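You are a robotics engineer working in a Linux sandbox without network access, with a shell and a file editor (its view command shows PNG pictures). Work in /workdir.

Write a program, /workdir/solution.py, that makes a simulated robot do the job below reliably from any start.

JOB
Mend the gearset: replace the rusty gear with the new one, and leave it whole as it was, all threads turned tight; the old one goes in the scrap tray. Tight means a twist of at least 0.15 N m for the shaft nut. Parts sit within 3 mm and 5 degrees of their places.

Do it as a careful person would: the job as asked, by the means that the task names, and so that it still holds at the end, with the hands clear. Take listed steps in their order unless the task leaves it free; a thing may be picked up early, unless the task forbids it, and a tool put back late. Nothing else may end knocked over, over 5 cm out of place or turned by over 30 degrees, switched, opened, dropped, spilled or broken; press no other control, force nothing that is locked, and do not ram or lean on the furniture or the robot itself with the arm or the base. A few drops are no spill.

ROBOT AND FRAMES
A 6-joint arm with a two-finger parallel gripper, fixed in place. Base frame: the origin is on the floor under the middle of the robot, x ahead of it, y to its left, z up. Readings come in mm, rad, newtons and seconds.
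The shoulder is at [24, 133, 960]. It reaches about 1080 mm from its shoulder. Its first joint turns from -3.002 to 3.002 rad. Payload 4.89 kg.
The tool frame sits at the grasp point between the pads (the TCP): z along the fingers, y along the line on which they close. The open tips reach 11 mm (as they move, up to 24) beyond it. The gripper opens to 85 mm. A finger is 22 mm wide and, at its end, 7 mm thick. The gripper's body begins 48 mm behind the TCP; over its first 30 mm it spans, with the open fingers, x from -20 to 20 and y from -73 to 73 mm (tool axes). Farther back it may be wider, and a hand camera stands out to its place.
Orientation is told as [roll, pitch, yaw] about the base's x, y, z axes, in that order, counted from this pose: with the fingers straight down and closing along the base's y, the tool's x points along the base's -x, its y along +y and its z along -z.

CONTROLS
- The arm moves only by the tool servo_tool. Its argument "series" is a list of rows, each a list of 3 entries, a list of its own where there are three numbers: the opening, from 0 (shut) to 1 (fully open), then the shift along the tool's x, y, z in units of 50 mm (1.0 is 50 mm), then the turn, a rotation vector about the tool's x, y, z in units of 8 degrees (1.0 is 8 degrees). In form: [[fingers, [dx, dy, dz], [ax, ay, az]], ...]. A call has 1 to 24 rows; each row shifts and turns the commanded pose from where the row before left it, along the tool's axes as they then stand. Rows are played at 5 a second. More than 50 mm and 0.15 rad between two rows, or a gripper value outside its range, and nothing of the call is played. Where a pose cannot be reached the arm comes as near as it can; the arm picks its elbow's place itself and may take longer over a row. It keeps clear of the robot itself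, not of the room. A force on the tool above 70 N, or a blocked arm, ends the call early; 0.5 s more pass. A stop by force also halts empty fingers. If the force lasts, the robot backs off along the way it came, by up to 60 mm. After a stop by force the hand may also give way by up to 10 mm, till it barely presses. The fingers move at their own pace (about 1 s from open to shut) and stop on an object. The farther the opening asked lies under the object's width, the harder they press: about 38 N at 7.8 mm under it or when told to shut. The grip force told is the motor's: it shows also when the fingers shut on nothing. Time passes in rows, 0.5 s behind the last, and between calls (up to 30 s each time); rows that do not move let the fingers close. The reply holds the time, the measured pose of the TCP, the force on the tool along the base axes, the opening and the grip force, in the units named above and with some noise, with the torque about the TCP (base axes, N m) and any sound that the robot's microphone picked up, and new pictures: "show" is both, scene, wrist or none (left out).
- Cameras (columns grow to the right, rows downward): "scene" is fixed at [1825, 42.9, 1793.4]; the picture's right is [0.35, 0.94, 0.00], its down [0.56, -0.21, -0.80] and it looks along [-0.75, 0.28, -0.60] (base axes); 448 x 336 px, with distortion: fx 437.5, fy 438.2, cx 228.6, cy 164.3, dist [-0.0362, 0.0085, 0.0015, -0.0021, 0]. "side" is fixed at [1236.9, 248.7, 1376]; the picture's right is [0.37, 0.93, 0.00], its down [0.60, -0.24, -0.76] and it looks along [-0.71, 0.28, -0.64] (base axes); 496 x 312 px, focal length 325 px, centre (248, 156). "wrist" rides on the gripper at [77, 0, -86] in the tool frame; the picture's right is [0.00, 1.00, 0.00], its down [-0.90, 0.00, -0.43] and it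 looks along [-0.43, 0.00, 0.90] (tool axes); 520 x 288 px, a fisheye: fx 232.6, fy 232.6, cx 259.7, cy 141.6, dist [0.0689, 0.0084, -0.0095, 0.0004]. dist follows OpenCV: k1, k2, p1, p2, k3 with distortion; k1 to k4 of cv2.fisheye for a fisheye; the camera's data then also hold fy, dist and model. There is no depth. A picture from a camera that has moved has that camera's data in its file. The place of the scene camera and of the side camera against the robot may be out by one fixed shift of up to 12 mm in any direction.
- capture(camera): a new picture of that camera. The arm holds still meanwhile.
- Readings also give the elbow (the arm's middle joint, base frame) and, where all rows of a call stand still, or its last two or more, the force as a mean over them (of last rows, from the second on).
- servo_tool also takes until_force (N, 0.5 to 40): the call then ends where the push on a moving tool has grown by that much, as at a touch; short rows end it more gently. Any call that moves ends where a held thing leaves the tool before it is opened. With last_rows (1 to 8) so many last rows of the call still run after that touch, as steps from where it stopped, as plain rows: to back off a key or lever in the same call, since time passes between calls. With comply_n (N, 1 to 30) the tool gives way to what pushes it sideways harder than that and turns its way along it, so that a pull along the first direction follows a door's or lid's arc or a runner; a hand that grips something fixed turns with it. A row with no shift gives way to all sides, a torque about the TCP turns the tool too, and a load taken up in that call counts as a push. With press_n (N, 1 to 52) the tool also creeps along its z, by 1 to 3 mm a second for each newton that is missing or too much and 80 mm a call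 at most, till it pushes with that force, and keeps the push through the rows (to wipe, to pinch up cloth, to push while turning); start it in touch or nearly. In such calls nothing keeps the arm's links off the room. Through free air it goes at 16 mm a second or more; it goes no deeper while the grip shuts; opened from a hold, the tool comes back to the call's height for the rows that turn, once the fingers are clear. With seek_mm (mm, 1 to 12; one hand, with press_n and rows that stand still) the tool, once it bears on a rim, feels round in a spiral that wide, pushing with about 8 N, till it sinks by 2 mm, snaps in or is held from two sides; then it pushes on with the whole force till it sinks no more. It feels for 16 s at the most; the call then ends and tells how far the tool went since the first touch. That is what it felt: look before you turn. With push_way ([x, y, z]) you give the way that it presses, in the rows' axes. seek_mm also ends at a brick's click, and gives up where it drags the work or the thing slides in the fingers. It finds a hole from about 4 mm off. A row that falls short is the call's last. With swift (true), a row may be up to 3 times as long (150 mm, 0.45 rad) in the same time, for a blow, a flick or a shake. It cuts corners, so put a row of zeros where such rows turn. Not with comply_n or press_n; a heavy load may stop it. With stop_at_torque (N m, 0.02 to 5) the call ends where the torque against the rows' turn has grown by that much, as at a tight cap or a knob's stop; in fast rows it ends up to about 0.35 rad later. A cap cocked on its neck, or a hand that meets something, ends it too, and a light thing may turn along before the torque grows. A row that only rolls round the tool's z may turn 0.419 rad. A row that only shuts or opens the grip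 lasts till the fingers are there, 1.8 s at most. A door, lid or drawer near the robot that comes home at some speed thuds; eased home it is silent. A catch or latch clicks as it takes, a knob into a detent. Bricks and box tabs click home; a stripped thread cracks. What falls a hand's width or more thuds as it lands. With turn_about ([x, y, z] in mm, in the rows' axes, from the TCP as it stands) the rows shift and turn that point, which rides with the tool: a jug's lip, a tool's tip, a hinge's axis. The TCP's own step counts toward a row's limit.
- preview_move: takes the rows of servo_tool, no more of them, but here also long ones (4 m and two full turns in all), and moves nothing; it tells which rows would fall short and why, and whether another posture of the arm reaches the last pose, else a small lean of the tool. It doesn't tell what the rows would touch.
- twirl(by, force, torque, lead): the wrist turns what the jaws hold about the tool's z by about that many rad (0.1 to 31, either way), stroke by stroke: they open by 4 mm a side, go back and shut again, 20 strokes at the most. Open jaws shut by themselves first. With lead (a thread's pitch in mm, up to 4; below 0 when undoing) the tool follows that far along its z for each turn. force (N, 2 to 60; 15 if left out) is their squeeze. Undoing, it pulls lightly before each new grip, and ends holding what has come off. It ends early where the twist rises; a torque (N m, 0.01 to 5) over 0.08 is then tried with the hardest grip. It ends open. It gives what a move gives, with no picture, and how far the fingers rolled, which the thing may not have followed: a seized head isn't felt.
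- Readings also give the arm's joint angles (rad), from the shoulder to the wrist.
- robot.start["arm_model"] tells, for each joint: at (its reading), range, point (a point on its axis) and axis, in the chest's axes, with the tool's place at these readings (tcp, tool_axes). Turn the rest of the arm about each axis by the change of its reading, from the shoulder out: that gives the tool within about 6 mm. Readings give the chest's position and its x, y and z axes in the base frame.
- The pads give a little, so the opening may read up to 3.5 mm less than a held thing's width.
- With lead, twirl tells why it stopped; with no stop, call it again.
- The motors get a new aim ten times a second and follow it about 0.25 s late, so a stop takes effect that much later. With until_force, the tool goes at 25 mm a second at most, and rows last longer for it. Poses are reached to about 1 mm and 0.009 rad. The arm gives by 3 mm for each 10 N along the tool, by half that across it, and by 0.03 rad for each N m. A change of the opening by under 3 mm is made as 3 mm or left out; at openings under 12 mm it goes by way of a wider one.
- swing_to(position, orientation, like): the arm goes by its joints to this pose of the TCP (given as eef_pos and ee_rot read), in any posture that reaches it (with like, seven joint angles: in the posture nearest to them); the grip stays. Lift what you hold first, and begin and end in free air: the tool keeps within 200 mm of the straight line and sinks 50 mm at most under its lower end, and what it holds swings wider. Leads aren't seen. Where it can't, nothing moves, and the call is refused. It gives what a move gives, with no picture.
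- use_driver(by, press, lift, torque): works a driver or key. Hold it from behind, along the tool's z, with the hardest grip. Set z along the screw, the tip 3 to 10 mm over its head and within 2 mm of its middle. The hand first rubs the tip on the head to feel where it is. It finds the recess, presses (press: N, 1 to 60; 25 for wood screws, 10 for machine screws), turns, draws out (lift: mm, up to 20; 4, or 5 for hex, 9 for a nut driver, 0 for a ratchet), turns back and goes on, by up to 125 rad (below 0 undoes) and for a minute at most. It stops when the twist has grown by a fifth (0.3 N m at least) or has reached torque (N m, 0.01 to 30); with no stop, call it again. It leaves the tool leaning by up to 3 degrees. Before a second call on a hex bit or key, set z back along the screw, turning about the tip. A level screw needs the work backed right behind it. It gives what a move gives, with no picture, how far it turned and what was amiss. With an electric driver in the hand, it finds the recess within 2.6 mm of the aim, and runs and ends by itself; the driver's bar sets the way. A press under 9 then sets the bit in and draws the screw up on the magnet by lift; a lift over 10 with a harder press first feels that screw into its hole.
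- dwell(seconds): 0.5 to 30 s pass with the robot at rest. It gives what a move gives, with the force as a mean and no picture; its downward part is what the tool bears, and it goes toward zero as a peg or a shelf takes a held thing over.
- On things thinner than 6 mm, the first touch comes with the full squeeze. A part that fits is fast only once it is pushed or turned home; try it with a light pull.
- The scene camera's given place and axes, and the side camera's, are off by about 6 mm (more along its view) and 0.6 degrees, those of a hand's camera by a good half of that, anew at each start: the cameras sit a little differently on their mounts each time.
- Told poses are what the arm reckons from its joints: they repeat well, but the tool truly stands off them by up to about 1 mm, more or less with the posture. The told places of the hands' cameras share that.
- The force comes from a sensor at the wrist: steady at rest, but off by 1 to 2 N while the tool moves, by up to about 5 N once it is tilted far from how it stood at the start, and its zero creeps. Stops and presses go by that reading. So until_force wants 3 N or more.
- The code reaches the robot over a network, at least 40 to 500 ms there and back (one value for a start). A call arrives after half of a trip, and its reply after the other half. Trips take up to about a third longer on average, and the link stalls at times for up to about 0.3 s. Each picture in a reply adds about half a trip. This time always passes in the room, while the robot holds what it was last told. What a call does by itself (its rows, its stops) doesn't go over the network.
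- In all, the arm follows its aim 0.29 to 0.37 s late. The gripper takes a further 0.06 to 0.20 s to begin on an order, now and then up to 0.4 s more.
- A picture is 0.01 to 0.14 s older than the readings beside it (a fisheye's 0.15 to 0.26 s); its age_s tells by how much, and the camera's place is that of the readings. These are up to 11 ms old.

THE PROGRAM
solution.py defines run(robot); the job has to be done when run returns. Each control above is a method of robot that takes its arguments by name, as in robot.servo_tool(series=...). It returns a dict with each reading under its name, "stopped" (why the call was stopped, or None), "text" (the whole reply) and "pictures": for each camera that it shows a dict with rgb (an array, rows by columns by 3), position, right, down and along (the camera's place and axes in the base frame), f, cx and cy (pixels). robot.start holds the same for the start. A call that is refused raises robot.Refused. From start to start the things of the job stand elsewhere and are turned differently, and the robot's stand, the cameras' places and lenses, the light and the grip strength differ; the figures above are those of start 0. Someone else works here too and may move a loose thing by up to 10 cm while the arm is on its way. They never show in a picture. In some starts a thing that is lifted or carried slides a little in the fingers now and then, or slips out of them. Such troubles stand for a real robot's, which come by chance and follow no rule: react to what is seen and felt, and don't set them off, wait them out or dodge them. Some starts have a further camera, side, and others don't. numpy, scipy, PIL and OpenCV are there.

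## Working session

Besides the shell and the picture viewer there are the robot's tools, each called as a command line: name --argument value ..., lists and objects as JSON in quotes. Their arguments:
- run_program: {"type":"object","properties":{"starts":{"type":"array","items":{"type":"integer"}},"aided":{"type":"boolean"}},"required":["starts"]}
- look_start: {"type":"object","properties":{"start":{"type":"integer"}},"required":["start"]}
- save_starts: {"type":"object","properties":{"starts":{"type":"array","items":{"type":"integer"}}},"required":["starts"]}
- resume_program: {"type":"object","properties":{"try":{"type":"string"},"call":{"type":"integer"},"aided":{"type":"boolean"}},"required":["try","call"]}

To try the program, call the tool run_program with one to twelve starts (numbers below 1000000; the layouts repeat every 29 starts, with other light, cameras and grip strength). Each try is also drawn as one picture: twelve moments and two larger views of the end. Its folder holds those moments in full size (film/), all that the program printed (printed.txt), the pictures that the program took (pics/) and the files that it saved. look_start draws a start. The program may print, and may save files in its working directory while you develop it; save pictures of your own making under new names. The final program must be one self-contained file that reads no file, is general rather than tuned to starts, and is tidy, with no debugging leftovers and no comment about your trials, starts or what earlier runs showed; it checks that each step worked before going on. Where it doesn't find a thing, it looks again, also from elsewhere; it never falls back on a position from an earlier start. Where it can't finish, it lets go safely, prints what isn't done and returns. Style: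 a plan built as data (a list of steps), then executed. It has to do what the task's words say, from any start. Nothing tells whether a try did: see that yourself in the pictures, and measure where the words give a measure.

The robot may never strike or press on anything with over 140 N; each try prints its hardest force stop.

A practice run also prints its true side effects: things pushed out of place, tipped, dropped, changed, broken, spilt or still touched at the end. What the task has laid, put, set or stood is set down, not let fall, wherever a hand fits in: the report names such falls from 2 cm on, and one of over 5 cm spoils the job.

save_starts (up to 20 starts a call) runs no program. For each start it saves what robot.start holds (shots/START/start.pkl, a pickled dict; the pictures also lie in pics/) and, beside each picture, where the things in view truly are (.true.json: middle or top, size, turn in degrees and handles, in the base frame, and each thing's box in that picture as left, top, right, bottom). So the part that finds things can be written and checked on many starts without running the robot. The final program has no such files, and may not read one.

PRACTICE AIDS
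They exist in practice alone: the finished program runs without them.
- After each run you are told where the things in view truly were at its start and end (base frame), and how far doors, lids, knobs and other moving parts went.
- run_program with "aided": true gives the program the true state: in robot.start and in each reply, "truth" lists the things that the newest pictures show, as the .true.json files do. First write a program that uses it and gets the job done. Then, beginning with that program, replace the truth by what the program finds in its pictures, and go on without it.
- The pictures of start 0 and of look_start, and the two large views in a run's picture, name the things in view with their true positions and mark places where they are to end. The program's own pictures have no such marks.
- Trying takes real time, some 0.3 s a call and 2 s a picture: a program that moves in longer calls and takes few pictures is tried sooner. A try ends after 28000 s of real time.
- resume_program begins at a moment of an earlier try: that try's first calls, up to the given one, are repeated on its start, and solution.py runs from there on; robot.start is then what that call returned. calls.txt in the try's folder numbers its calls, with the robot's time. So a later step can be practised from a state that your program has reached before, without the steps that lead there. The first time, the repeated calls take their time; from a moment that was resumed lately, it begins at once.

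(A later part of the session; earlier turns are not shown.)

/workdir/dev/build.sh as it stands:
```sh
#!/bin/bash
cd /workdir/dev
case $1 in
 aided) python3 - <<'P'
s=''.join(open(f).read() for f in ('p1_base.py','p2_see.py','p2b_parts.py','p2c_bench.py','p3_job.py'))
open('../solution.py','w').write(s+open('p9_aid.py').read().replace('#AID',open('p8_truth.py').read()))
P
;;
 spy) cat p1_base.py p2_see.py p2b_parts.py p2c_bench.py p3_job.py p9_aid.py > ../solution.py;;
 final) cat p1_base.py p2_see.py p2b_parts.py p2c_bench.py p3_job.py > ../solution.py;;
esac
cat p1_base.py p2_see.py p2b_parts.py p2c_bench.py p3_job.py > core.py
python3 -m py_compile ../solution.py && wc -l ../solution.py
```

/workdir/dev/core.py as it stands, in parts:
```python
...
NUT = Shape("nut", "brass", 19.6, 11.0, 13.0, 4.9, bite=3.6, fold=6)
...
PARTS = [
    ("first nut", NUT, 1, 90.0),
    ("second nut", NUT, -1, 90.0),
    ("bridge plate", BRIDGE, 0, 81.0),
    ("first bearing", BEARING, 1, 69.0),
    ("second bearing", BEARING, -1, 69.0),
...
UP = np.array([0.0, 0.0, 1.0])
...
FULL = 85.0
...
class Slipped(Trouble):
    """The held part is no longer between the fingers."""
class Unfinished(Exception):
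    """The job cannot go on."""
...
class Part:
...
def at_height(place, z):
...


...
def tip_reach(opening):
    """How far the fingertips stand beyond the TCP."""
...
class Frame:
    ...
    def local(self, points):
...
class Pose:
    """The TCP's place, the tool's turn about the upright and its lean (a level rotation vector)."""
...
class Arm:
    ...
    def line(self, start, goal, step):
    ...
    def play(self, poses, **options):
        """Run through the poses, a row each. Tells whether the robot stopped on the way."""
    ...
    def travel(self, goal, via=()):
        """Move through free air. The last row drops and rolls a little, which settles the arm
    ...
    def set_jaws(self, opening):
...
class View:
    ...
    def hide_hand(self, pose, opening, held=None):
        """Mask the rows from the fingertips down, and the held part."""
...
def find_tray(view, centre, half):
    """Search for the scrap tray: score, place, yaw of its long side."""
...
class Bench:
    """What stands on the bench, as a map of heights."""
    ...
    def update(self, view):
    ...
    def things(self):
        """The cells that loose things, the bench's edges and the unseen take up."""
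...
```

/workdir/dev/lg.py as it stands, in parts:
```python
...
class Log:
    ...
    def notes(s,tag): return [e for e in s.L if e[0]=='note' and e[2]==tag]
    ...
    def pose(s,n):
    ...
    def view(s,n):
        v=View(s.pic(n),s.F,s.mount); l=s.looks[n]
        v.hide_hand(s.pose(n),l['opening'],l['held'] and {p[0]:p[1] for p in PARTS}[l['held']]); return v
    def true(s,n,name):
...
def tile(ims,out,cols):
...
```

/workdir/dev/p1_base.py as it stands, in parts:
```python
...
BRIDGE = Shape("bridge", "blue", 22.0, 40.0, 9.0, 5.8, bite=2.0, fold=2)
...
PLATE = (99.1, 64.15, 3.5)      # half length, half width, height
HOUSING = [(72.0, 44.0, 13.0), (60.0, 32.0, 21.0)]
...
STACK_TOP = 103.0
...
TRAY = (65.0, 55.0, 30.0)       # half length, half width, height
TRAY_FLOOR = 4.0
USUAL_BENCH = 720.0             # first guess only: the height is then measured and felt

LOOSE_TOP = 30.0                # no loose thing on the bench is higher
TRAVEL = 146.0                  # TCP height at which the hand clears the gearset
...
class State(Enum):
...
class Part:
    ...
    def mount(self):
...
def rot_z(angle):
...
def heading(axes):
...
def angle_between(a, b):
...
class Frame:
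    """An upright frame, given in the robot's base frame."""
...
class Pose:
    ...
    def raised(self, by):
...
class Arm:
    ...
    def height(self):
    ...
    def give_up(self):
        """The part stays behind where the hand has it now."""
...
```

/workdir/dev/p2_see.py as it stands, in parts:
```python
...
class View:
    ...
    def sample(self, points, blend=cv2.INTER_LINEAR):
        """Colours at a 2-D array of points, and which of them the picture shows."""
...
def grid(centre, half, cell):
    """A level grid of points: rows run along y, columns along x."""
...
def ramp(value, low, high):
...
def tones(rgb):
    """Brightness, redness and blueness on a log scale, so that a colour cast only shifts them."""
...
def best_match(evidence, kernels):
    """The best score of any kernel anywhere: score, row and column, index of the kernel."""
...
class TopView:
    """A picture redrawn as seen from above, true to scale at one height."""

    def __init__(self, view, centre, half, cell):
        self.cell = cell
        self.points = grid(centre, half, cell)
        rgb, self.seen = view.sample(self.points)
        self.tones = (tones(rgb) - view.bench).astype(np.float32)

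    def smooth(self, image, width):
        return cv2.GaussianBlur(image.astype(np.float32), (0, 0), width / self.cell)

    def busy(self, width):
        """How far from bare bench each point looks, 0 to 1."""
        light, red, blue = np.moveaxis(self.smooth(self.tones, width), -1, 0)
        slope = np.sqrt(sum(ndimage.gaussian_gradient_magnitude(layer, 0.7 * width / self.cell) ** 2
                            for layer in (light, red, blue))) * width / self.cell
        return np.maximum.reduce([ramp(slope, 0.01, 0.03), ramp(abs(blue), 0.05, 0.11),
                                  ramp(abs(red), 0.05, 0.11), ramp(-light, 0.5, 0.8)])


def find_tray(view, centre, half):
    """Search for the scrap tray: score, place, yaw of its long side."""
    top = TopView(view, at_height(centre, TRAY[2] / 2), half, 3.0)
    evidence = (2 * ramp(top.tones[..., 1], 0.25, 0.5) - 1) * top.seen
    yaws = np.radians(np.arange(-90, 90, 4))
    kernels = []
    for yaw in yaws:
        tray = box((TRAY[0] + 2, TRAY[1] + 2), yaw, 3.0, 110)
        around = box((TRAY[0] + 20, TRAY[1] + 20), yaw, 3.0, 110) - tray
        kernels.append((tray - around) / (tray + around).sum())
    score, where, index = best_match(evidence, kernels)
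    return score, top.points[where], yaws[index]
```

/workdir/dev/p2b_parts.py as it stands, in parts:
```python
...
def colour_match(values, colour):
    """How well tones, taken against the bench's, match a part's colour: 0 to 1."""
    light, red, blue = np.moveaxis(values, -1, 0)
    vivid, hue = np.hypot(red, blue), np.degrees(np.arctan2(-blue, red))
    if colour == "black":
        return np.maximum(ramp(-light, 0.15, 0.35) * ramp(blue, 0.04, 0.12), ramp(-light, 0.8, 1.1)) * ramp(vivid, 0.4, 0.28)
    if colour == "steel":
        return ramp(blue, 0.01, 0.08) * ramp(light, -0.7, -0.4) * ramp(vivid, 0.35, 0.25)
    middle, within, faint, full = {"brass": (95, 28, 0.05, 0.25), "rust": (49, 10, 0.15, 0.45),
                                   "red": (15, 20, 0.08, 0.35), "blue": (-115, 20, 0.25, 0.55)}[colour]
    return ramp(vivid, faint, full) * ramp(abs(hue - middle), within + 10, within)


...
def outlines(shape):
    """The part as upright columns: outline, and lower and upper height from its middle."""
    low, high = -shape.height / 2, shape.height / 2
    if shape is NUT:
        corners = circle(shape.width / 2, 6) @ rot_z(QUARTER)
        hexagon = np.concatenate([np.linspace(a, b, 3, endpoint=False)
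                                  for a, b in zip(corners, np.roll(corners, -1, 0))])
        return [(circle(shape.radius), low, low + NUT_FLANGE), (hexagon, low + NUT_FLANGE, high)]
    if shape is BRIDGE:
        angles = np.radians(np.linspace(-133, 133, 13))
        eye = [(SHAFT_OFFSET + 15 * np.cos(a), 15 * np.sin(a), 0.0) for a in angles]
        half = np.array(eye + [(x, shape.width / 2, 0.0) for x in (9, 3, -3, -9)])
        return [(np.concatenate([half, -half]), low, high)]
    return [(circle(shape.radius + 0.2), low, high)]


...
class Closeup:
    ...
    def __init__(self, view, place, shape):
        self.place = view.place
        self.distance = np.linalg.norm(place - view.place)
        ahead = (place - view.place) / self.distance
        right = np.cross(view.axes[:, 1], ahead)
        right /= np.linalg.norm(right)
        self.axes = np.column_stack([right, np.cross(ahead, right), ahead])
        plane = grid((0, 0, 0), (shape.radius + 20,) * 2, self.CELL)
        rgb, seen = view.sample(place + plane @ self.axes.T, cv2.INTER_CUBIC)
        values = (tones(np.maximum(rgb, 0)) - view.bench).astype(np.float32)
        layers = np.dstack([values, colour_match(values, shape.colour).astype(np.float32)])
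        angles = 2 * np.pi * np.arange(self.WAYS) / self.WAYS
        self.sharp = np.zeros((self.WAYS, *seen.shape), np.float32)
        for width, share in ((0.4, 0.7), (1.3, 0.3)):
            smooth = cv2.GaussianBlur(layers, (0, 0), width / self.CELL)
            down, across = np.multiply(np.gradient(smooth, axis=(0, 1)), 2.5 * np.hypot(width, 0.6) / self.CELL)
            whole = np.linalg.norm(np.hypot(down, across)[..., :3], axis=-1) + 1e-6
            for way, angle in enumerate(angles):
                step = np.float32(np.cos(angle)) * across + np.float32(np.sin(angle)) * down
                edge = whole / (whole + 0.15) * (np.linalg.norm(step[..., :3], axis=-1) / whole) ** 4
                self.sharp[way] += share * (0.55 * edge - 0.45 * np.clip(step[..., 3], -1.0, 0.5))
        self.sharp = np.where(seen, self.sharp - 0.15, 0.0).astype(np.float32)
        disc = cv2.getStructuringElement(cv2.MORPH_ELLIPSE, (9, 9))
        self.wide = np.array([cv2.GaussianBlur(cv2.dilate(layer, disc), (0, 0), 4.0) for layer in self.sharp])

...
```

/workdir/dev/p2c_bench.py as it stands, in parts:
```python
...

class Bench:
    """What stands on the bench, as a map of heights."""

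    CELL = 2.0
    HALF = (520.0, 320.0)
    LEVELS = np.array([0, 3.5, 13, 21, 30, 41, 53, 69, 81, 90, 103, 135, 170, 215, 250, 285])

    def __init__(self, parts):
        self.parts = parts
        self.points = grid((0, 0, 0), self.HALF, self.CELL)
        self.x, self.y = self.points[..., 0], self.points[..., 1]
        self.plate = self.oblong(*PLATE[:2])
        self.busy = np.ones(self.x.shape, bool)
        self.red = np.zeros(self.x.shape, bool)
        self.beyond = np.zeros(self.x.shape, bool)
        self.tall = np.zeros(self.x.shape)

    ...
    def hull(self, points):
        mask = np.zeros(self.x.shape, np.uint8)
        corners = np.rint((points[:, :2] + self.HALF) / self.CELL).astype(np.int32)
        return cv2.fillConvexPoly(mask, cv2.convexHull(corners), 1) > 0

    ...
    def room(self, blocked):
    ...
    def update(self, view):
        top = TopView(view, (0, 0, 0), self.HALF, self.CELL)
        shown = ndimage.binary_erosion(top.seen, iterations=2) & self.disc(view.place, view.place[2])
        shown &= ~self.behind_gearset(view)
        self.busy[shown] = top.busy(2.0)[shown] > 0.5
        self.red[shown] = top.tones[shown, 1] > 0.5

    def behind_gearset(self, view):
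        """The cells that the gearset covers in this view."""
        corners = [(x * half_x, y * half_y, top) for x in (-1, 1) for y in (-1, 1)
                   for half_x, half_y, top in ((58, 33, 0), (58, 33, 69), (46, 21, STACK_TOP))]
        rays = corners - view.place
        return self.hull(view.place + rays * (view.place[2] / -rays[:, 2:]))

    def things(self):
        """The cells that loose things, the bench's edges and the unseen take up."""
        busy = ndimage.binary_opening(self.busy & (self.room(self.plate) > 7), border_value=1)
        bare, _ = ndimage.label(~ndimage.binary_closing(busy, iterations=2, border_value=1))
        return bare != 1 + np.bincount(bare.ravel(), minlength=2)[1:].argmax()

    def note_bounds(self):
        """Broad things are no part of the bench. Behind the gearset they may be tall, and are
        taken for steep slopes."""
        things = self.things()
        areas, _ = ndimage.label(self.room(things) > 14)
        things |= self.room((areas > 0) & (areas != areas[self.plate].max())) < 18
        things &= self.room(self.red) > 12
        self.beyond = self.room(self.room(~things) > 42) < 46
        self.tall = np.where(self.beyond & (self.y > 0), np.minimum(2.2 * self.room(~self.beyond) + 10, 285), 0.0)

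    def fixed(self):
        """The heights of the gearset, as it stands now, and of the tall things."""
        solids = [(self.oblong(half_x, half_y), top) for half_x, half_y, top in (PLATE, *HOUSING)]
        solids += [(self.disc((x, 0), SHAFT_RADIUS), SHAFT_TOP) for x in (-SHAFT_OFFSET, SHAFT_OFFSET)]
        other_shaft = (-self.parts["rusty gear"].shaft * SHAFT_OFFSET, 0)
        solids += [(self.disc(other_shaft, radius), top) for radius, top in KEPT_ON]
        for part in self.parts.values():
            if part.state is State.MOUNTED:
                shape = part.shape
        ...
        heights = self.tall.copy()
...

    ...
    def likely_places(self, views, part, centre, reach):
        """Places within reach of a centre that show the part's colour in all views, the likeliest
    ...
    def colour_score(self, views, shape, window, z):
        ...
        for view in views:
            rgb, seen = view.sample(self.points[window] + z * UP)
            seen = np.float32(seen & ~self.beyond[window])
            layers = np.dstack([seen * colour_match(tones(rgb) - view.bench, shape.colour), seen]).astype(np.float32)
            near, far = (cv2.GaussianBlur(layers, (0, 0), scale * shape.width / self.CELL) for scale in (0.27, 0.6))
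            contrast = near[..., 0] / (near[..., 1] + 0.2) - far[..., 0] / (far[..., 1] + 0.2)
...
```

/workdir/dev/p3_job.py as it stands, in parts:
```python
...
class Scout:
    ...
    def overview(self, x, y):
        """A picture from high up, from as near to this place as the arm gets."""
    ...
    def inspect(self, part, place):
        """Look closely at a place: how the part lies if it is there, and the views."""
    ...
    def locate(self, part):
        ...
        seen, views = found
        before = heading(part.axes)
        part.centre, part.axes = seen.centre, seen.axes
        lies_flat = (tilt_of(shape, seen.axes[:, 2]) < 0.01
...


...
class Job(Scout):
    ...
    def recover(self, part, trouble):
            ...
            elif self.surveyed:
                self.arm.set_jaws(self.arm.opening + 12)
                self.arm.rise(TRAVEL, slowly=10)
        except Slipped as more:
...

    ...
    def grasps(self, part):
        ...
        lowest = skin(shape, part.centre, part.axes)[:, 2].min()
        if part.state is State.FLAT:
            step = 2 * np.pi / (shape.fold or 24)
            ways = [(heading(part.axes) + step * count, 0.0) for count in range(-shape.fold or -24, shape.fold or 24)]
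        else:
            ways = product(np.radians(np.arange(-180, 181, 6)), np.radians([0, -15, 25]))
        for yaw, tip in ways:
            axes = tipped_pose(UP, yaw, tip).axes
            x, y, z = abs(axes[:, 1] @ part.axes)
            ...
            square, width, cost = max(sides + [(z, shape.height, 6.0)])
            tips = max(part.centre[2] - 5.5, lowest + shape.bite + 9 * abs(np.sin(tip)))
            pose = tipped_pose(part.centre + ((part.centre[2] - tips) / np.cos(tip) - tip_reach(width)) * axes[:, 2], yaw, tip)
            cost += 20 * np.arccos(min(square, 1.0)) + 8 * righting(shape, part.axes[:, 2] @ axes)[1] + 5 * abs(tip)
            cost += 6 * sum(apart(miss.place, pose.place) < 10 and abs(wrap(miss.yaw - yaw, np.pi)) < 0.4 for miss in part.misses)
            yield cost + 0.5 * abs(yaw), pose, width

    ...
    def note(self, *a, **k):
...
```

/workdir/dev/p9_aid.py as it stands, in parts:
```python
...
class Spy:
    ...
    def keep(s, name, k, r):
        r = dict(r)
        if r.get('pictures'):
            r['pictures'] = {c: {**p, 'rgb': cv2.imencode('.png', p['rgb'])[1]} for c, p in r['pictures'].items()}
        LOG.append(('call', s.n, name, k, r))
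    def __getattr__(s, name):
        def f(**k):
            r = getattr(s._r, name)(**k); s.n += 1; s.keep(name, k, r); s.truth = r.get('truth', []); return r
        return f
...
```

```bash
cd /workdir/dev; python3 - <<'E'
def rep(a,b,cnt=1):
    global s
    assert s.count(a)==cnt,(a,s.count(a))
    s=s.replace(a,b)
s=open('p3_job.py').read()
rep('''                self.arm.set_jaws(self.arm.opening + 12)
''','''                self.arm.set_jaws(max(self.arm.jaws, min(part.shape.width + 10, self.arm.jaws + 22)) if part else FULL)
''')
rep('''        if part.state is State.FLAT:
            step = 2 * np.pi / (shape.fold or 24)
            ways = [(heading(part.axes) + step * count, 0.0) for count in range(-shape.fold or -24, shape.fold or 24)]
        else:
            ways = product(np.radians(np.arange(-180, 181, 6)), np.radians([0, -15, 25]))
        for yaw, tip in ways:
''','''        if part.state is State.FLAT:
            best, fold, tips = heading(part.axes), shape.fold or 24, [0.0]
        else:
            best, fold, tips = 0.0, 60, np.radians([0, -15, 25])
        for yaw, tip in product(best + 2 * np.pi / fold * np.arange(-fold, fold + 1), tips):
''')
rep("tips = max(part.centre[2] - 5.5,","depth = part.centre[2] - max(part.centre[2] - 5.5,")
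rep("((part.centre[2] - tips) / np.cos(tip) - tip_reach(width))","(depth / np.cos(tip) - tip_reach(width))")
rep("yield cost + 0.5 * abs(yaw), pose, width","yield cost + 0.5 * abs(yaw - best), pose, width")
rep("before = heading(part.axes)\n","before = heading(part.axes) if part.state is State.FLAT else 0.0\n")
open('p3_job.py','w').write(s)
E
cat > p8_truth.py <<'E'
TRUE = {'first nut': 'shaft nut', 'second nut': 'shaft nut', 'first bearing': 'ball bearing', 'second bearing': 'ball bearing', 'synchro ring': 'brass synchro ring'}
DROPS = 7
_Job2 = Job
class Job(_Job2):
    rng = None
    drops = 0
    def true(self, name):
        return [(self.arm.frame.local(t['centre']), t) for t in self.robot.truth if t['name'] == TRUE.get(name, name)]
    def follow(self, path):
        arm = self.arm
        if self.rng is None: self.rng = np.random.default_rng(int(self.robot.start['pictures']['wrist']['rgb'].sum()))
        r = self.rng; part = arm.held
        p = 0.12 if part.state is State.UNSURE else {'nut': 0.6, 'bearing': 0.45, 'bridge': 0.4}.get(part.shape.kind, 0.3)
        if self.drops >= DROPS or r.random() > p: return _Job2.follow(self, path)
        self.drops += 1
        i = int(r.integers(0, len(path)))
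        a = r.uniform(0, 2 * np.pi); lean = r.choice([0, 0.2, 0.45]) * np.array([np.cos(a), np.sin(a)])
        up = r.uniform(0, 25) + 60 * np.linalg.norm(lean)
        arm.travel(path[i].raised(up), path[1:i])
        q = Pose(path[i].raised(up).place, path[i].yaw, path[i].lean + lean)
        arm.travel(q)
        self.note('drop', name=part.name, at=q.place, lean=lean)
        arm.give_up(); part.state = State.DROPPED
        arm.jaws = arm.opening + 15
        j = min(i + 2, len(path) - 1)
        arm.play(arm.line(q, Pose(at_height(path[j].place, q.place[2]), q.yaw, q.lean), 8.0) + [Pose(at_height(path[j].place, q.place[2]), q.yaw, q.lean)] * 2)
        raise Slipped(f'dropped {part.name}')
    def mine(self, part):
        c = self.true(part.name)
        for o in self.parts.values():
            if o is not part and o.shape is part.shape:
                c = [x for x in c if np.linalg.norm(x[0] - o.centre) > 6]
        return c
    def search(self, part):
        found = _Job2.search(self, part)
        if found:
            c = [x for x in self.mine(part) if np.linalg.norm(x[0] - found[0].centre) < 5]
            if c:
                t = c[0][1]; tilt = np.degrees(angle_between(found[0].axes[:, 2], UP))
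                bad = abs(tilt - t['tilt']) > 15 and (part.shape is NUT or abs(180 - tilt - t['tilt']) > 15)
                print(' ', 'POSTURE' if bad else 'seen', self.robot.n, part.name, c[0][0].round(), t['tilt'], round(tilt), 'q%.2f' % found[0].quality)
                return found
        c = self.mine(part)
        for xy in self.OVERVIEWS:
            if c: break
            self.overview(*xy); c = self.mine(part)
        if not c: raise Unfinished('lost ' + part.name)
        print('  WRONG', self.robot.n, part.name, found and (found[0].centre.round(), round(float(found[0].quality), 2)), 'true', c[0][0].round(), c[0][1]['tilt'])
        return self.inspect(part, c[0][0])
E
python3 - <<'E'
s=open('/workdir/dev/p9_aid.py').read()
s=s.replace("s.truth = r.get('truth', []); return r","s.truth = r.get('truth', []) if name == 'capture' else s.truth; return r")
s=s.replace("r = dict(r)\n","r = dict(r)\n        if name not in ('capture', 'start'): r.pop('truth', None)\n")
open('/workdir/dev/p9_aid.py','w').write(s)
s=open('/workdir/dev/lg.py').read()
s=s.replace("v.hide_hand(s.pose(n),l['opening'],l['held'] and {p[0]:p[1] for p in PARTS}[l['held']])","v.hide_hand(s.pose(n),l['opening'])")
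s=s.replace("            o={x:y","            if f=='preview_move': print(n,'preview',r['text'][:100]); continue\n            o={x:y")
open('/workdir/dev/lg.py','w').write(s)
E
./build.sh aided; python3 -m pyflakes core.py 2>/dev/null | head
cat > /tmp/t.py <<'E'
import sys,time; sys.path.insert(0,'/workdir/dev')
from lg import *
ims=[]
for s in (44,45,46,47,49,52,53,55):
    g=Log('015_start%d'%s)
    parts={n:Part(n,*r) for n,*r in PARTS}
    for p in parts.values(): p.shaft*=-1; p.mount()
    parts['new gear'].state=State.UNSURE; parts['new gear'].centre=None
    b=Bench(parts); n0=g.notes('calib')[0][1]
    ns=[n for n in g.looks if n>n0][:6]; views=[g.view(n) for n in ns]
    if s==44: views=views[:2]
    for v in views: b.update(v)
    b.note_bounds(); t0=time.time()
    c=list(islice(b.likely_places(views,parts['new gear'],(0,0),600),3)); t1=time.time()
    tr=[find_tray(v,v.place,(330,330)) for v in views]; t2=time.time()
    T=[t for n in ns for t in g.true(n,'new gear')][:1]; TT=[t for n in ns for t in g.true(n,'scrap tray')][:1]
    print(s,c,T,'%.1fs'%(t1-t0)); print('   tray',[round(t[0],2) for t in tr],max(tr,key=lambda t:t[0])[1:],TT,'%.1fs'%(t2-t1))
    im=np.dstack([b.things()*120+b.beyond*100,b.fixed()*0.8,b.red*200]).astype(np.uint8)[::-1].copy(); ims.append(im)
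tile(ims,'../v/a.png',3)
E
python3 /tmp/t.py
```

```text
1758 ../solution.py
44 [array([-174.,    2.,   24.]), array([262., 176.,  64.]), array([ 48., -22.,   8.])] [(array([-177.6,    7.4,    8.3]), np.float64(-0.5244391812680407), 0)] 0.4s
   tray [0.94, 0.54] (array([172.7, -80.3,  15. ]), np.float64(-0.4537856055185257)) [(array([168.3, -80.9,  15.3]), np.float64(-0.4371727186683243), 0)] 0.2s
45 [array([-218.,  -98.,    8.]), array([130., 104.,  32.]), array([ 32., -28.,   8.])] [(array([-215. ,  -95.8,    8.3]), np.float64(0.9429173236957), 0)] 1.3s
   tray [0.67, 0.7, 0.12, 0.12, 0.94, 0.94] (array([295. , -26.5,  15. ]), np.float64(-0.3141592653589793)) [(array([292.9, -30.6,  15.3]), np.float64(-0.2962664452202737), 0)] 0.7s
46 [array([-204.,  -36.,   16.]), array([ 52., 132.,  24.]), array([ 36., -26.,   8.])] [(array([-205.9,  -31.5,    8.3]), np.float64(2.199467771749216), 0)] 1.3s
   tray [0.74, 0.83, 0.12, 0.12, 0.87, 0.94] (array([264.4, -14.5,  15. ]), np.float64(-0.6632251157578453)) [(array([263.1, -15.4,  15.3]), np.float64(-0.645418909001541), 0)] 0.7s
47 [array([-220.,  -24.,   16.]), array([ 36., -26.,   8.]), array([-50., -30.,   8.])] [(array([-220. ,  -22.6,    8.3]), np.float64(0.8213469381786673), 0)] 1.3s
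   tray [0.64, 0.73, 0.12, 0.12, 0.71, 0.94] (array([298.6,  31.1,  15. ]), np.float64(0.5235987755982988)) [(array([294.9,  26.9,  15.3]), np.float64(0.5246409653396316), 0)] 0.7s
49 [array([-118.,  170.,   32.]), array([ 36., -26.,   8.]), array([-50., -30.,   8.])] [(array([-238.5,   45.6,    8.6]), np.float64(1.3951942934819233), 0)] 1.4s
   tray [0.68, 0.74, 0.12, 0.12, 0.77, 0.94] (array([294.4,  37.5,  15. ]), np.float64(0.3839724354387525)) [(array([291.5,  34. ,  15.6]), np.float64(0.400356619845156), 0)] 0.7s
52 [array([-242.,  -18.,   16.]), array([-40., 108.,  32.]), array([ 34., -26.,   8.])] [(array([-243.1,  -15.9,    8. ]), np.float64(-0.9259185786523849), 0)] 1.4s
   tray [0.9, 0.59, 0.12, 0.12, 0.96, 0.47] (array([233.2, -85.9,  15. ]), np.float64(-0.4537856055185257)) [(array([234.8, -88.3,  15. ]), np.float64(-0.45467968061391595), 0)] 0.7s
53 [array([-142.,  -98.,    8.]), array([ 34., -26.,   8.]), array([-50., -30.,   8.])] [(array([-139.1,  -97.1,    8.4]), np.float64(1.677192606013108), 0)] 1.3s
   tray [0.55, 0.89, 0.12, 0.12, 0.38, 0.9] (array([246.6,  63. ,  15. ]), np.float64(-0.17453292519943295)) [(array([243.9,  59.1,  15.4]), np.float64(-0.17285640110088174), 0)] 0.7s
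55 [array([ 38., -26.,   8.]), array([-48., -32.,   8.]), array([  2., -34.,  24.])] [(array([-268.5,  110.7,    7.5]), np.float64(0.29763821167806626), 0)] 1.3s
   tray [0.59, 0.62, 0.12, 0.12, 0.93, 0.88] (array([308.9, -24. ,  15. ]), np.float64(-0.3839724354387525)) [(array([306.6, -29.8,  14.5]), np.float64(-0.41794678163960874), 0)] 0.7s
```

View /workdir/v/a.png

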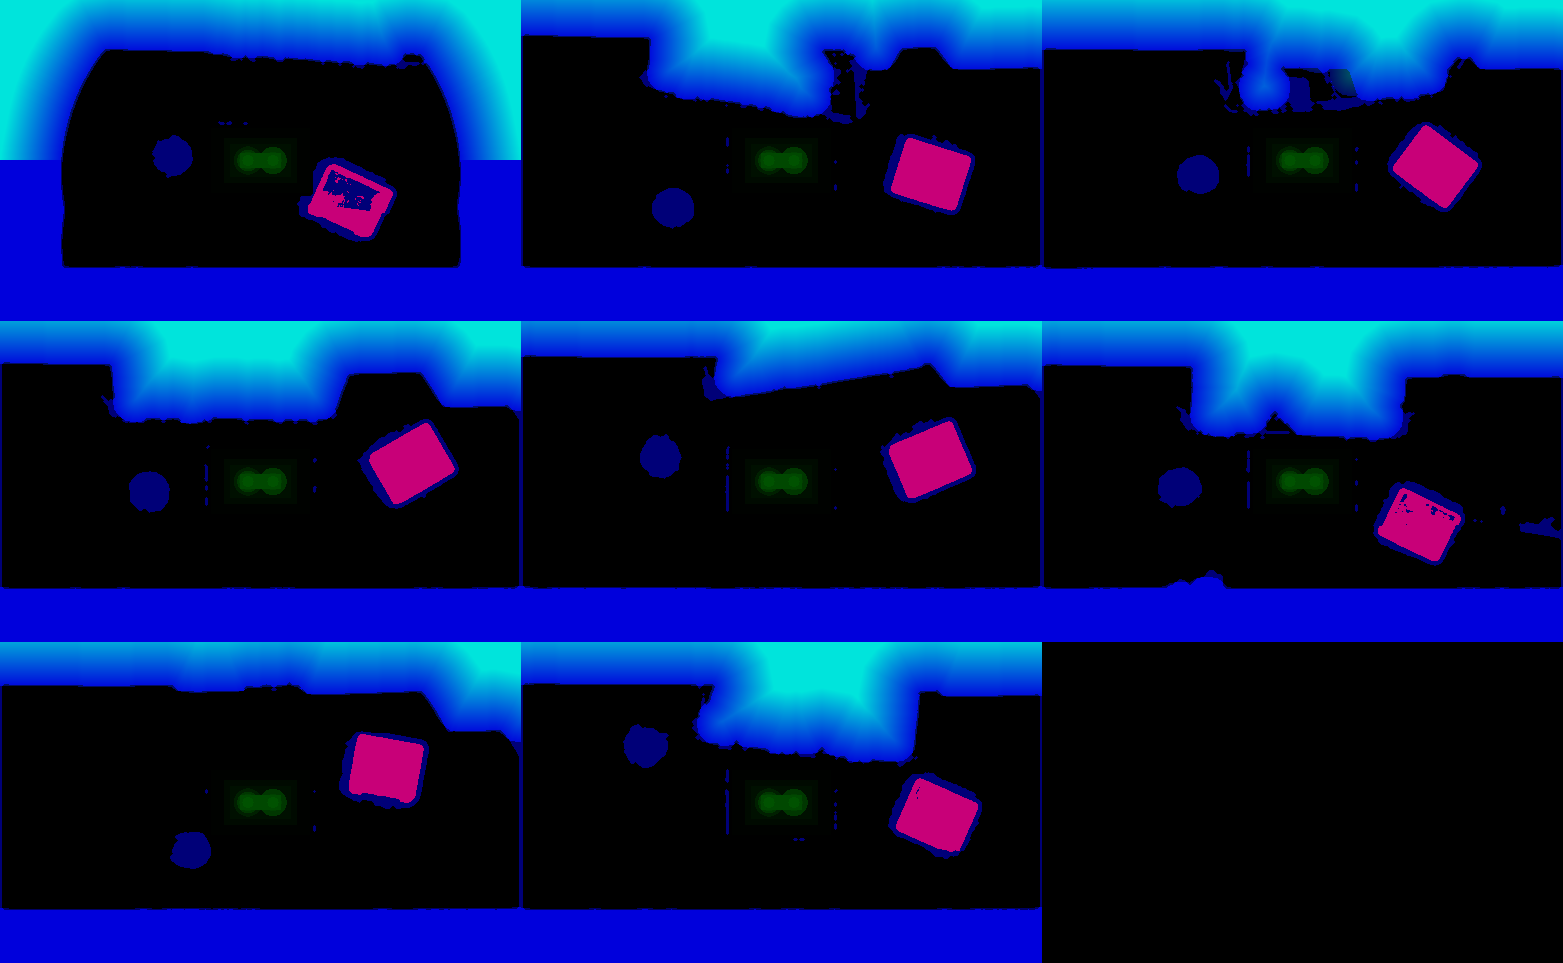

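```bash
cd /workdir/dev; cat > /tmp/t.py <<'E'
import sys,time; sys.path.insert(0,'/workdir/dev')
from lg import *
ims=[]
for s in (45,46,49,55):
    g=Log('015_start%d'%s); n0=g.notes('calib')[0][1]
    ns=[n for n in g.looks if n>n0][:6]; views=[g.view(n) for n in ns]
    P=grid((0,0,0),(520,320),2.0); M=np.zeros((*P.shape[:2],3)); B=np.zeros(P.shape[:2]); best=np.full(P.shape[:2],1e9); mx=np.zeros(P.shape[:2])
    for v in views:
        rgb,seen=v.sample(P); d=np.linalg.norm(P[...,:2]-v.place[:2],axis=-1); seen=ndimage.binary_erosion(seen,iterations=2)
        b=TopView(v,(0,0,0),(520,320),2.0).busy(2.0)
        u=seen&(d<best); M[u]=rgb[u]; best[u]=d[u]; B[u]=b[u]; mx=np.maximum(mx,b*(seen&(d<406)))
    ims+=[M[::-1,:,::-1].astype(np.uint8),np.dstack([B*255]*3)[::-1].astype(np.uint8),np.dstack([mx*255]*3)[::-1].astype(np.uint8)]
    for t in g.calls[ns[1]][4]['truth']:
        if 'leaflet' in t['name']: print(s,t, g.F.local(t['centre']))
tile(ims,'../v/a.png',3)
E
python3 /tmp/t.py
```

```text
45 {'name': 'gearset leaflet', 'centre': [400.0, 799.0, 853.0], 'size': [420.0, 193.0, 265.0], 'yaw': -8.0, 'tilt': 0, 'foot_top_z': [720.0, 985.0]} [-40.2 209.2 133.3]
46 {'name': 'gearset leaflet', 'centre': [551.0, 703.0, 853.0], 'size': [420.0, 193.0, 265.0], 'yaw': 6.0, 'tilt': 0, 'foot_top_z': [720.0, 985.0]} [ 61.  213.6 133.3]
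49 {'name': 'gearset leaflet', 'centre': [593.0, 780.0, 853.0], 'size': [420.0, 193.0, 265.0], 'yaw': 9.0, 'tilt': 0, 'foot_top_z': [720.0, 985.0]} [ 53.8 289.3 133.6]
55 {'name': 'gearset leaflet', 'centre': [688.0, -497.0, 853.0], 'size': [420.0, 193.0, 265.0], 'yaw': -96.0, 'tilt': 0, 'foot_top_z': [720.0, 985.0]} [ 56.4 198.  132.5]
```

View /workdir/v/a.png

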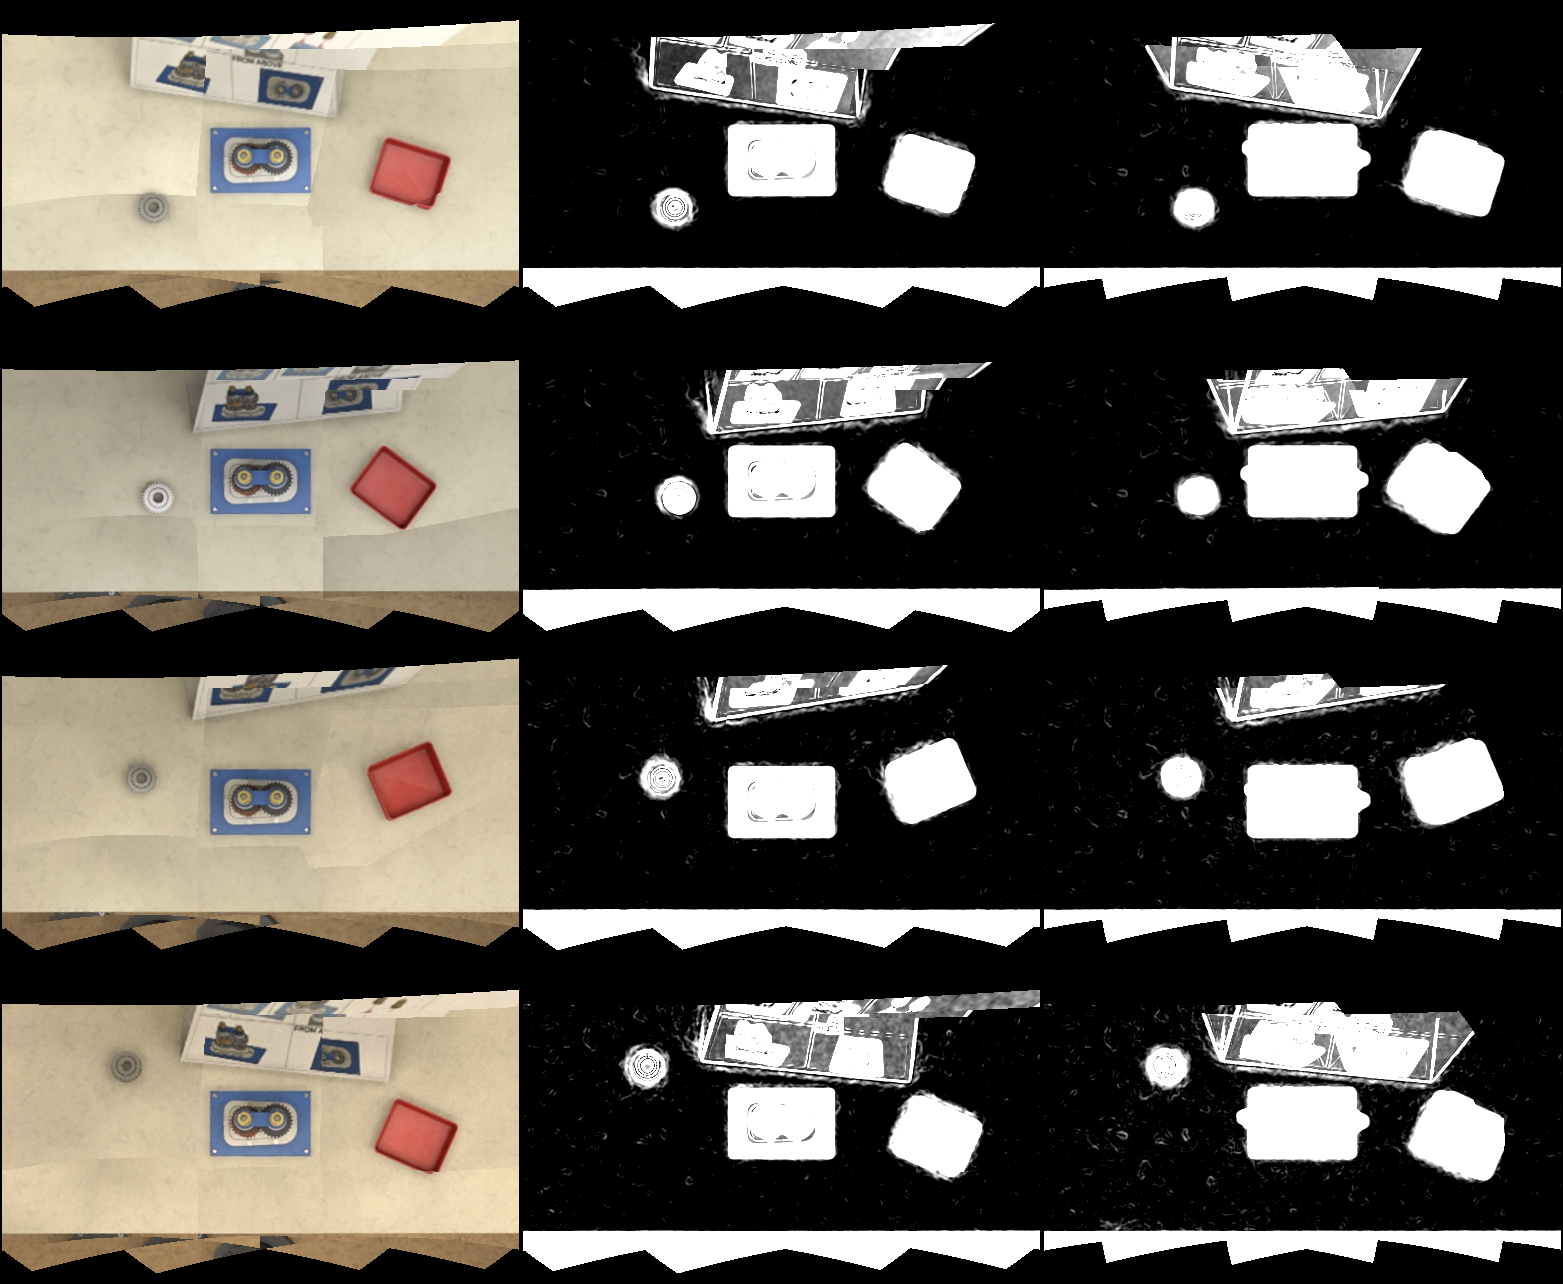

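```bash
cd /workdir/dev; python3 - <<'E'
def rep(a,b,cnt=1):
    global s
    assert s.count(a)==cnt,(a,s.count(a))
    s=s.replace(a,b)
s=open('p1_base.py').read()
rep('''TRAY_FLOOR = 4.0
''','''TRAY_FLOOR = 4.0
LEAFLET = (210.0, 195.0, 265.0)     # half width, depth, height; its face slopes back
LEAFLET_SLOPE = 2.0
''')
open('p1_base.py','w').write(s)

s=open('p2_see.py').read()
rep('''    def busy(self, width):
        """How far from bare bench each point looks, 0 to 1."""
        light, red, blue = np.moveaxis(self.smooth(self.tones, width), -1, 0)
        slope = np.sqrt(sum(ndimage.gaussian_gradient_magnitude(layer, 0.7 * width / self.cell) ** 2
                            for layer in (light, red, blue))) * width / self.cell
''','''    def busy(self):
        """How far from bare bench each point looks, 0 to 1."""
        light, red, blue = np.moveaxis(cv2.GaussianBlur(self.tones, (0, 0), 1.0), -1, 0)
        slope = np.sqrt(sum(ndimage.gaussian_gradient_magnitude(layer, 0.7) ** 2 for layer in (light, red, blue)))
''')
rep('''    def smooth(self, image, width):
        return cv2.GaussianBlur(image.astype(np.float32), (0, 0), width / self.cell)

''','')
rep('''    """A picture redrawn as seen from above, true to scale at one height."""

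    def __init__(self, view, centre, half, cell):
        self.cell = cell
        self.points = grid(centre, half, cell)
        rgb, self.seen = view.sample(self.points)
''','''    """A picture redrawn on a level grid of points, as seen from above."""

    def __init__(self, view, points):
        self.points = points
        rgb, self.seen = view.sample(points)
''')
rep("TopView(view, at_height(centre, TRAY[2] / 2), half, 3.0)","TopView(view, grid(at_height(centre, TRAY[2] / 2), half, 3.0))")
s+='''
def find_leaflet(views):
    """Search behind the gearset for the leaflet's lower edge: score, frame at the edge's middle."""
    points = grid((0, 200, 0), (560, 160), 4.0)
    tops = [TopView(view, points) for view in views]
    seen = [ndimage.binary_erosion(top.seen, iterations=2) & (top.tones[..., 1] < 0.3) for top in tops]
    busy = sum(top.busy() * shown for top, shown in zip(tops, seen)) / np.maximum(sum(seen), 1)
    evidence = (2 * ramp(busy, 0.05, 0.4) - 1) * (sum(seen) > 0)
    yaws = np.radians(np.arange(-24, 25, 1.5))
    kernels = []
    for yaw in yaws:
        x, y, _ = np.moveaxis(grid((0, 0, 0), (270, 160), 4.0) @ rot_z(yaw), -1, 0)
        face = (abs(x) < LEAFLET[0]) & (y > -6) & (y < 40)
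        around = (abs(x) < LEAFLET[0] + 50) & (y > -30) & (y < 40) & ~face
        kernels.append((face / face.sum() - around / around.sum()).astype(np.float32) / 2)
    score, where, index = best_match(evidence, kernels)
    return score, Frame(points[where], yaws[index])

'''
open('p2_see.py','w').write(s)

s=open('p2b_parts.py').read()
rep("return ramp(blue, 0.01, 0.08) * ramp(light, -0.7, -0.4) * ramp(vivid, 0.35, 0.25)","return ramp(light, -1.3, -0.9) * ramp(vivid, 0.35, 0.25)")
rep("(0.55 * edge - 0.45 * np.clip(step[..., 3], -1.0, 0.5))","((1 - by_colour) * edge - by_colour * np.clip(step[..., 3], -1.0, 0.5))")
rep("        self.sharp = np.zeros((self.WAYS","        by_colour = 0.15 if shape.colour == \"steel\" else 0.45\n        self.sharp = np.zeros((self.WAYS")
open('p2b_parts.py','w').write(s)

s=open('p2c_bench.py').read()
rep("TopView(view, (0, 0, 0), self.HALF, self.CELL)","TopView(view, self.points)")
rep("top.busy(2.0)","top.busy()")
rep("        self.red[shown] = top.tones[shown, 1] > 0.5\n","")
rep("        self.red = np.zeros(self.x.shape, bool)\n","")
i=s.index("    def note_bounds(self):"); j=s.index("    def fixed(self):")
s=s[:i]+'''    def note_bounds(self, views):
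        """Find the bench's edges and the leaflet. What is unseen behind the gearset counts as tall."""
        broad, _ = ndimage.label(self.room(~self.things()) > 30)
        rim = np.unique(np.r_[broad[0], broad[-1]])
        self.beyond = self.room(np.isin(broad, rim[rim > 0])) < 32
        self.tall = np.where(self.beyond & (self.y > 0), LEAFLET_SLOPE * self.room(~self.beyond), 0.0)
        score, leaflet = find_leaflet(views)
        if score > 0.35:
            x, y, _ = np.moveaxis(leaflet.local(self.points), -1, 0)
            under = (abs(x) < LEAFLET[0] + 15) & (y > -4) & (y < LEAFLET[1] + 15)
            self.beyond |= under
            self.tall[under] = LEAFLET_SLOPE * (y[under] + 8)
        self.tall = np.minimum(self.tall, self.LEVELS[-1])

'''+s[j:]
rep('''        if shape is BRIDGE:
            others.append(np.array([(x * PLATE[0], y * PLATE[1], 0.0) for x in (-1, 1) for y in (-1, 1)]))
''','''        if shape.colour == "blue":
            others.append(corners(*PLATE))
        if shape.colour == "steel":
            others += [corners(*HOUSING[0]), corners(45, 20, STACK_TOP)]
''')
rep('''            rgb, seen = view.sample(self.points[window] + z * UP)
            seen = np.float32(seen & ~self.beyond[window])
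            layers = np.dstack([seen * colour_match(tones(rgb) - view.bench, shape.colour), seen]).astype(np.float32)
''','''            top = TopView(view, self.points[window] + z * UP)
            seen = top.seen & ~self.beyond[window]
            match = colour_match(top.tones, shape.colour) * (top.busy() if shape.colour == "steel" else 1.0)
            layers = np.dstack([seen * match, seen]).astype(np.float32)
''')
rep('''        corners = [(x * half_x, y * half_y, top) for x in (-1, 1) for y in (-1, 1)
                   for half_x, half_y, top in ((58, 33, 0), (58, 33, 69), (46, 21, STACK_TOP))]
        rays = corners - view.place
''','''        rays = np.vstack([corners(58, 33, 69), corners(46, 21, STACK_TOP)]) - view.place
''')
rep('''        corners = np.rint((points[:, :2] + self.HALF) / self.CELL).astype(np.int32)
        return cv2.fillConvexPoly(mask, cv2.convexHull(corners), 1) > 0''','''        cells = np.rint((points[:, :2] + self.HALF) / self.CELL).astype(np.int32)
        return cv2.fillConvexPoly(mask, cv2.convexHull(cells), 1) > 0''')
rep('''class Bench:''','''def corners(half_x, half_y, top):
    return np.array(list(product((-half_x, half_x), (-half_y, half_y), (0.0, top))), float)


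class Bench:''')
rep("return bare != 1 + np.bincount(bare.ravel(), minlength=2)[1:].argmax()","return self.beyond | (bare != 1 + np.bincount(bare.ravel(), minlength=2)[1:].argmax())")
open('p2c_bench.py','w').write(s)
s=open('p3_job.py').read()
rep("note_bounds()","note_bounds(views)")
open('p3_job.py','w').write(s)
E
./build.sh aided
cat > bounds.py <<'E'
import sys,time
from lg import *
ims=[]
for run in sys.argv[1:]:
    g=Log(run)
    parts={n:Part(n,*r) for n,*r in PARTS}
    for p in parts.values(): p.shaft*=-1; p.mount()
    parts['new gear'].state=State.UNSURE; parts['new gear'].centre=None
    b=Bench(parts); n0=g.notes('calib')[0][1]
    ns=[n for n in g.looks if n>n0][:6]; views=[g.view(n) for n in ns]
    for v in views: b.update(v)
    b.note_bounds(views); t0=time.time()
    c=list(islice(b.likely_places(views,parts['new gear'],(0,0),600),2)); t1=time.time()
    T=[t for n in ns for t in g.true(n,'new gear')][:1]; L=[t for n in ns for t in g.true(n,'gearset leaflet')][:1]
    sc,f=find_leaflet(views)
    print(run,c,T and T[0][0],'leaf %.2f'%sc,f.origin[:2],round(np.degrees(f.yaw)),L and ((L[0][0]-rot_z(L[0][1])[:,1]*96.5)[:2],round(np.degrees(L[0][1]))))
    im=np.dstack([b.things()*120+b.beyond*100,b.fixed()*0.8,0*b.x]).astype(np.uint8)
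    if L:
        q=L[0][0]+corners(210,96.5,0)[[0,2,6,4]]@rot_z(L[0][1]).T; cv2.polylines(im,[np.int32((q[:,:2]+b.HALF)/2)],True,(0,0,255))
    ims.append(cv2.resize(im[::-1].copy(),None,fx=.75,fy=.75))
tile(ims,'../v/a.png',4)
E
python3 bounds.py 015_start{45..55}; ls ../runs | tr '\n' ' '
```

```text
1781 ../solution.py
015_start45 [array([-210.,  -92.,   24.]), array([-246.,  -96.,    8.])] [-215.   -95.8    8.3] leaf 0.61 [-60. 104.] -7 (array([-53.6, 113.7]), -8)
015_start46 [array([-204.,  -32.,   24.]), array([222., -64.,  16.])] [-205.9  -31.5    8.3] leaf 0.67 [ 52. 104.] 4 (array([ 71.1, 117.6]), 6)
015_start47 [array([-218.,  -22.,   24.]), array([-254.,  -18.,    8.])] [-220.   -22.6    8.3] leaf 0.81 [-68. 116.] 0 (array([-73.9, 126. ]), -1)
015_start48 [array([ -58., -148.,    8.]), array([176.,  16.,   8.])] [ -61.4 -150.8    8.1] leaf 0.81 [  4. 152.] 2 (array([ 16.6, 167.1]), 1)
015_start49 [array([-230.,   36.,   32.]), array([-262.,   54.,    8.])] [-238.5   45.6    8.6] leaf 0.80 [ 56. 180.] 9 (array([ 68.8, 194. ]), 9)
015_start50 [array([-232.,    0.,   24.]), array([188.,   2.,   8.])] [-234.8    3.1    8.5] leaf 0.65 [ 20. 184.] -10 (array([  3.9, 198.2]), -11)
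015_start51 [array([-270.,   42.,    8.]), array([-306.,   50.,    8.])] [-286.1   50.     8.5] leaf 0.44 [ 80. 204.] -3 (array([ 37. , 222.5]), -7)
015_start52 [array([-238.,  -18.,   24.]), array([-274.,  -14.,    8.])] [-243.1  -15.9    8. ] leaf 0.50 [-80.  72.] -10 (array([-11.4,  95.5]), -2)
015_start53 [array([-142.,  -94.,    8.]), array([246.,  -2.,   8.])] [-139.1  -97.1    8.4] leaf 0.70 [ 52. 208.] 0 (array([ 42.8, 223.9]), 0)
015_start54 [array([-196.,   16.,   16.]), array([ 220., -102.,    8.])] [-193.2   20.1    8.7] leaf 0.74 [ 40. 188.] 10 (array([ 65.3, 205.3]), 11)
015_start55 [array([-258.,  106.,   32.]), array([-292.,  120.,    8.])] [-268.5  110.7    7.5] leaf 0.51 [40. 92.] -6 (array([ 46.4, 102. ]), -6)
003_start0 004_start0 005_start0 006_start0 007_start0 008_start0 009_start0 010_start30 010_start31 010_start32 010_start33 010_start34 010_start35 010_start36 010_start37 010_start38 010_start39 010_start40 010_start41 011_start42 011_start43 012_start43 013_start43 014_start43 015_start44 015_start45 015_start46 015_start47 015_start48 015_start49 015_start50 015_start51 015_start52 015_start53 015_start54 015_start55 016_start44 
```

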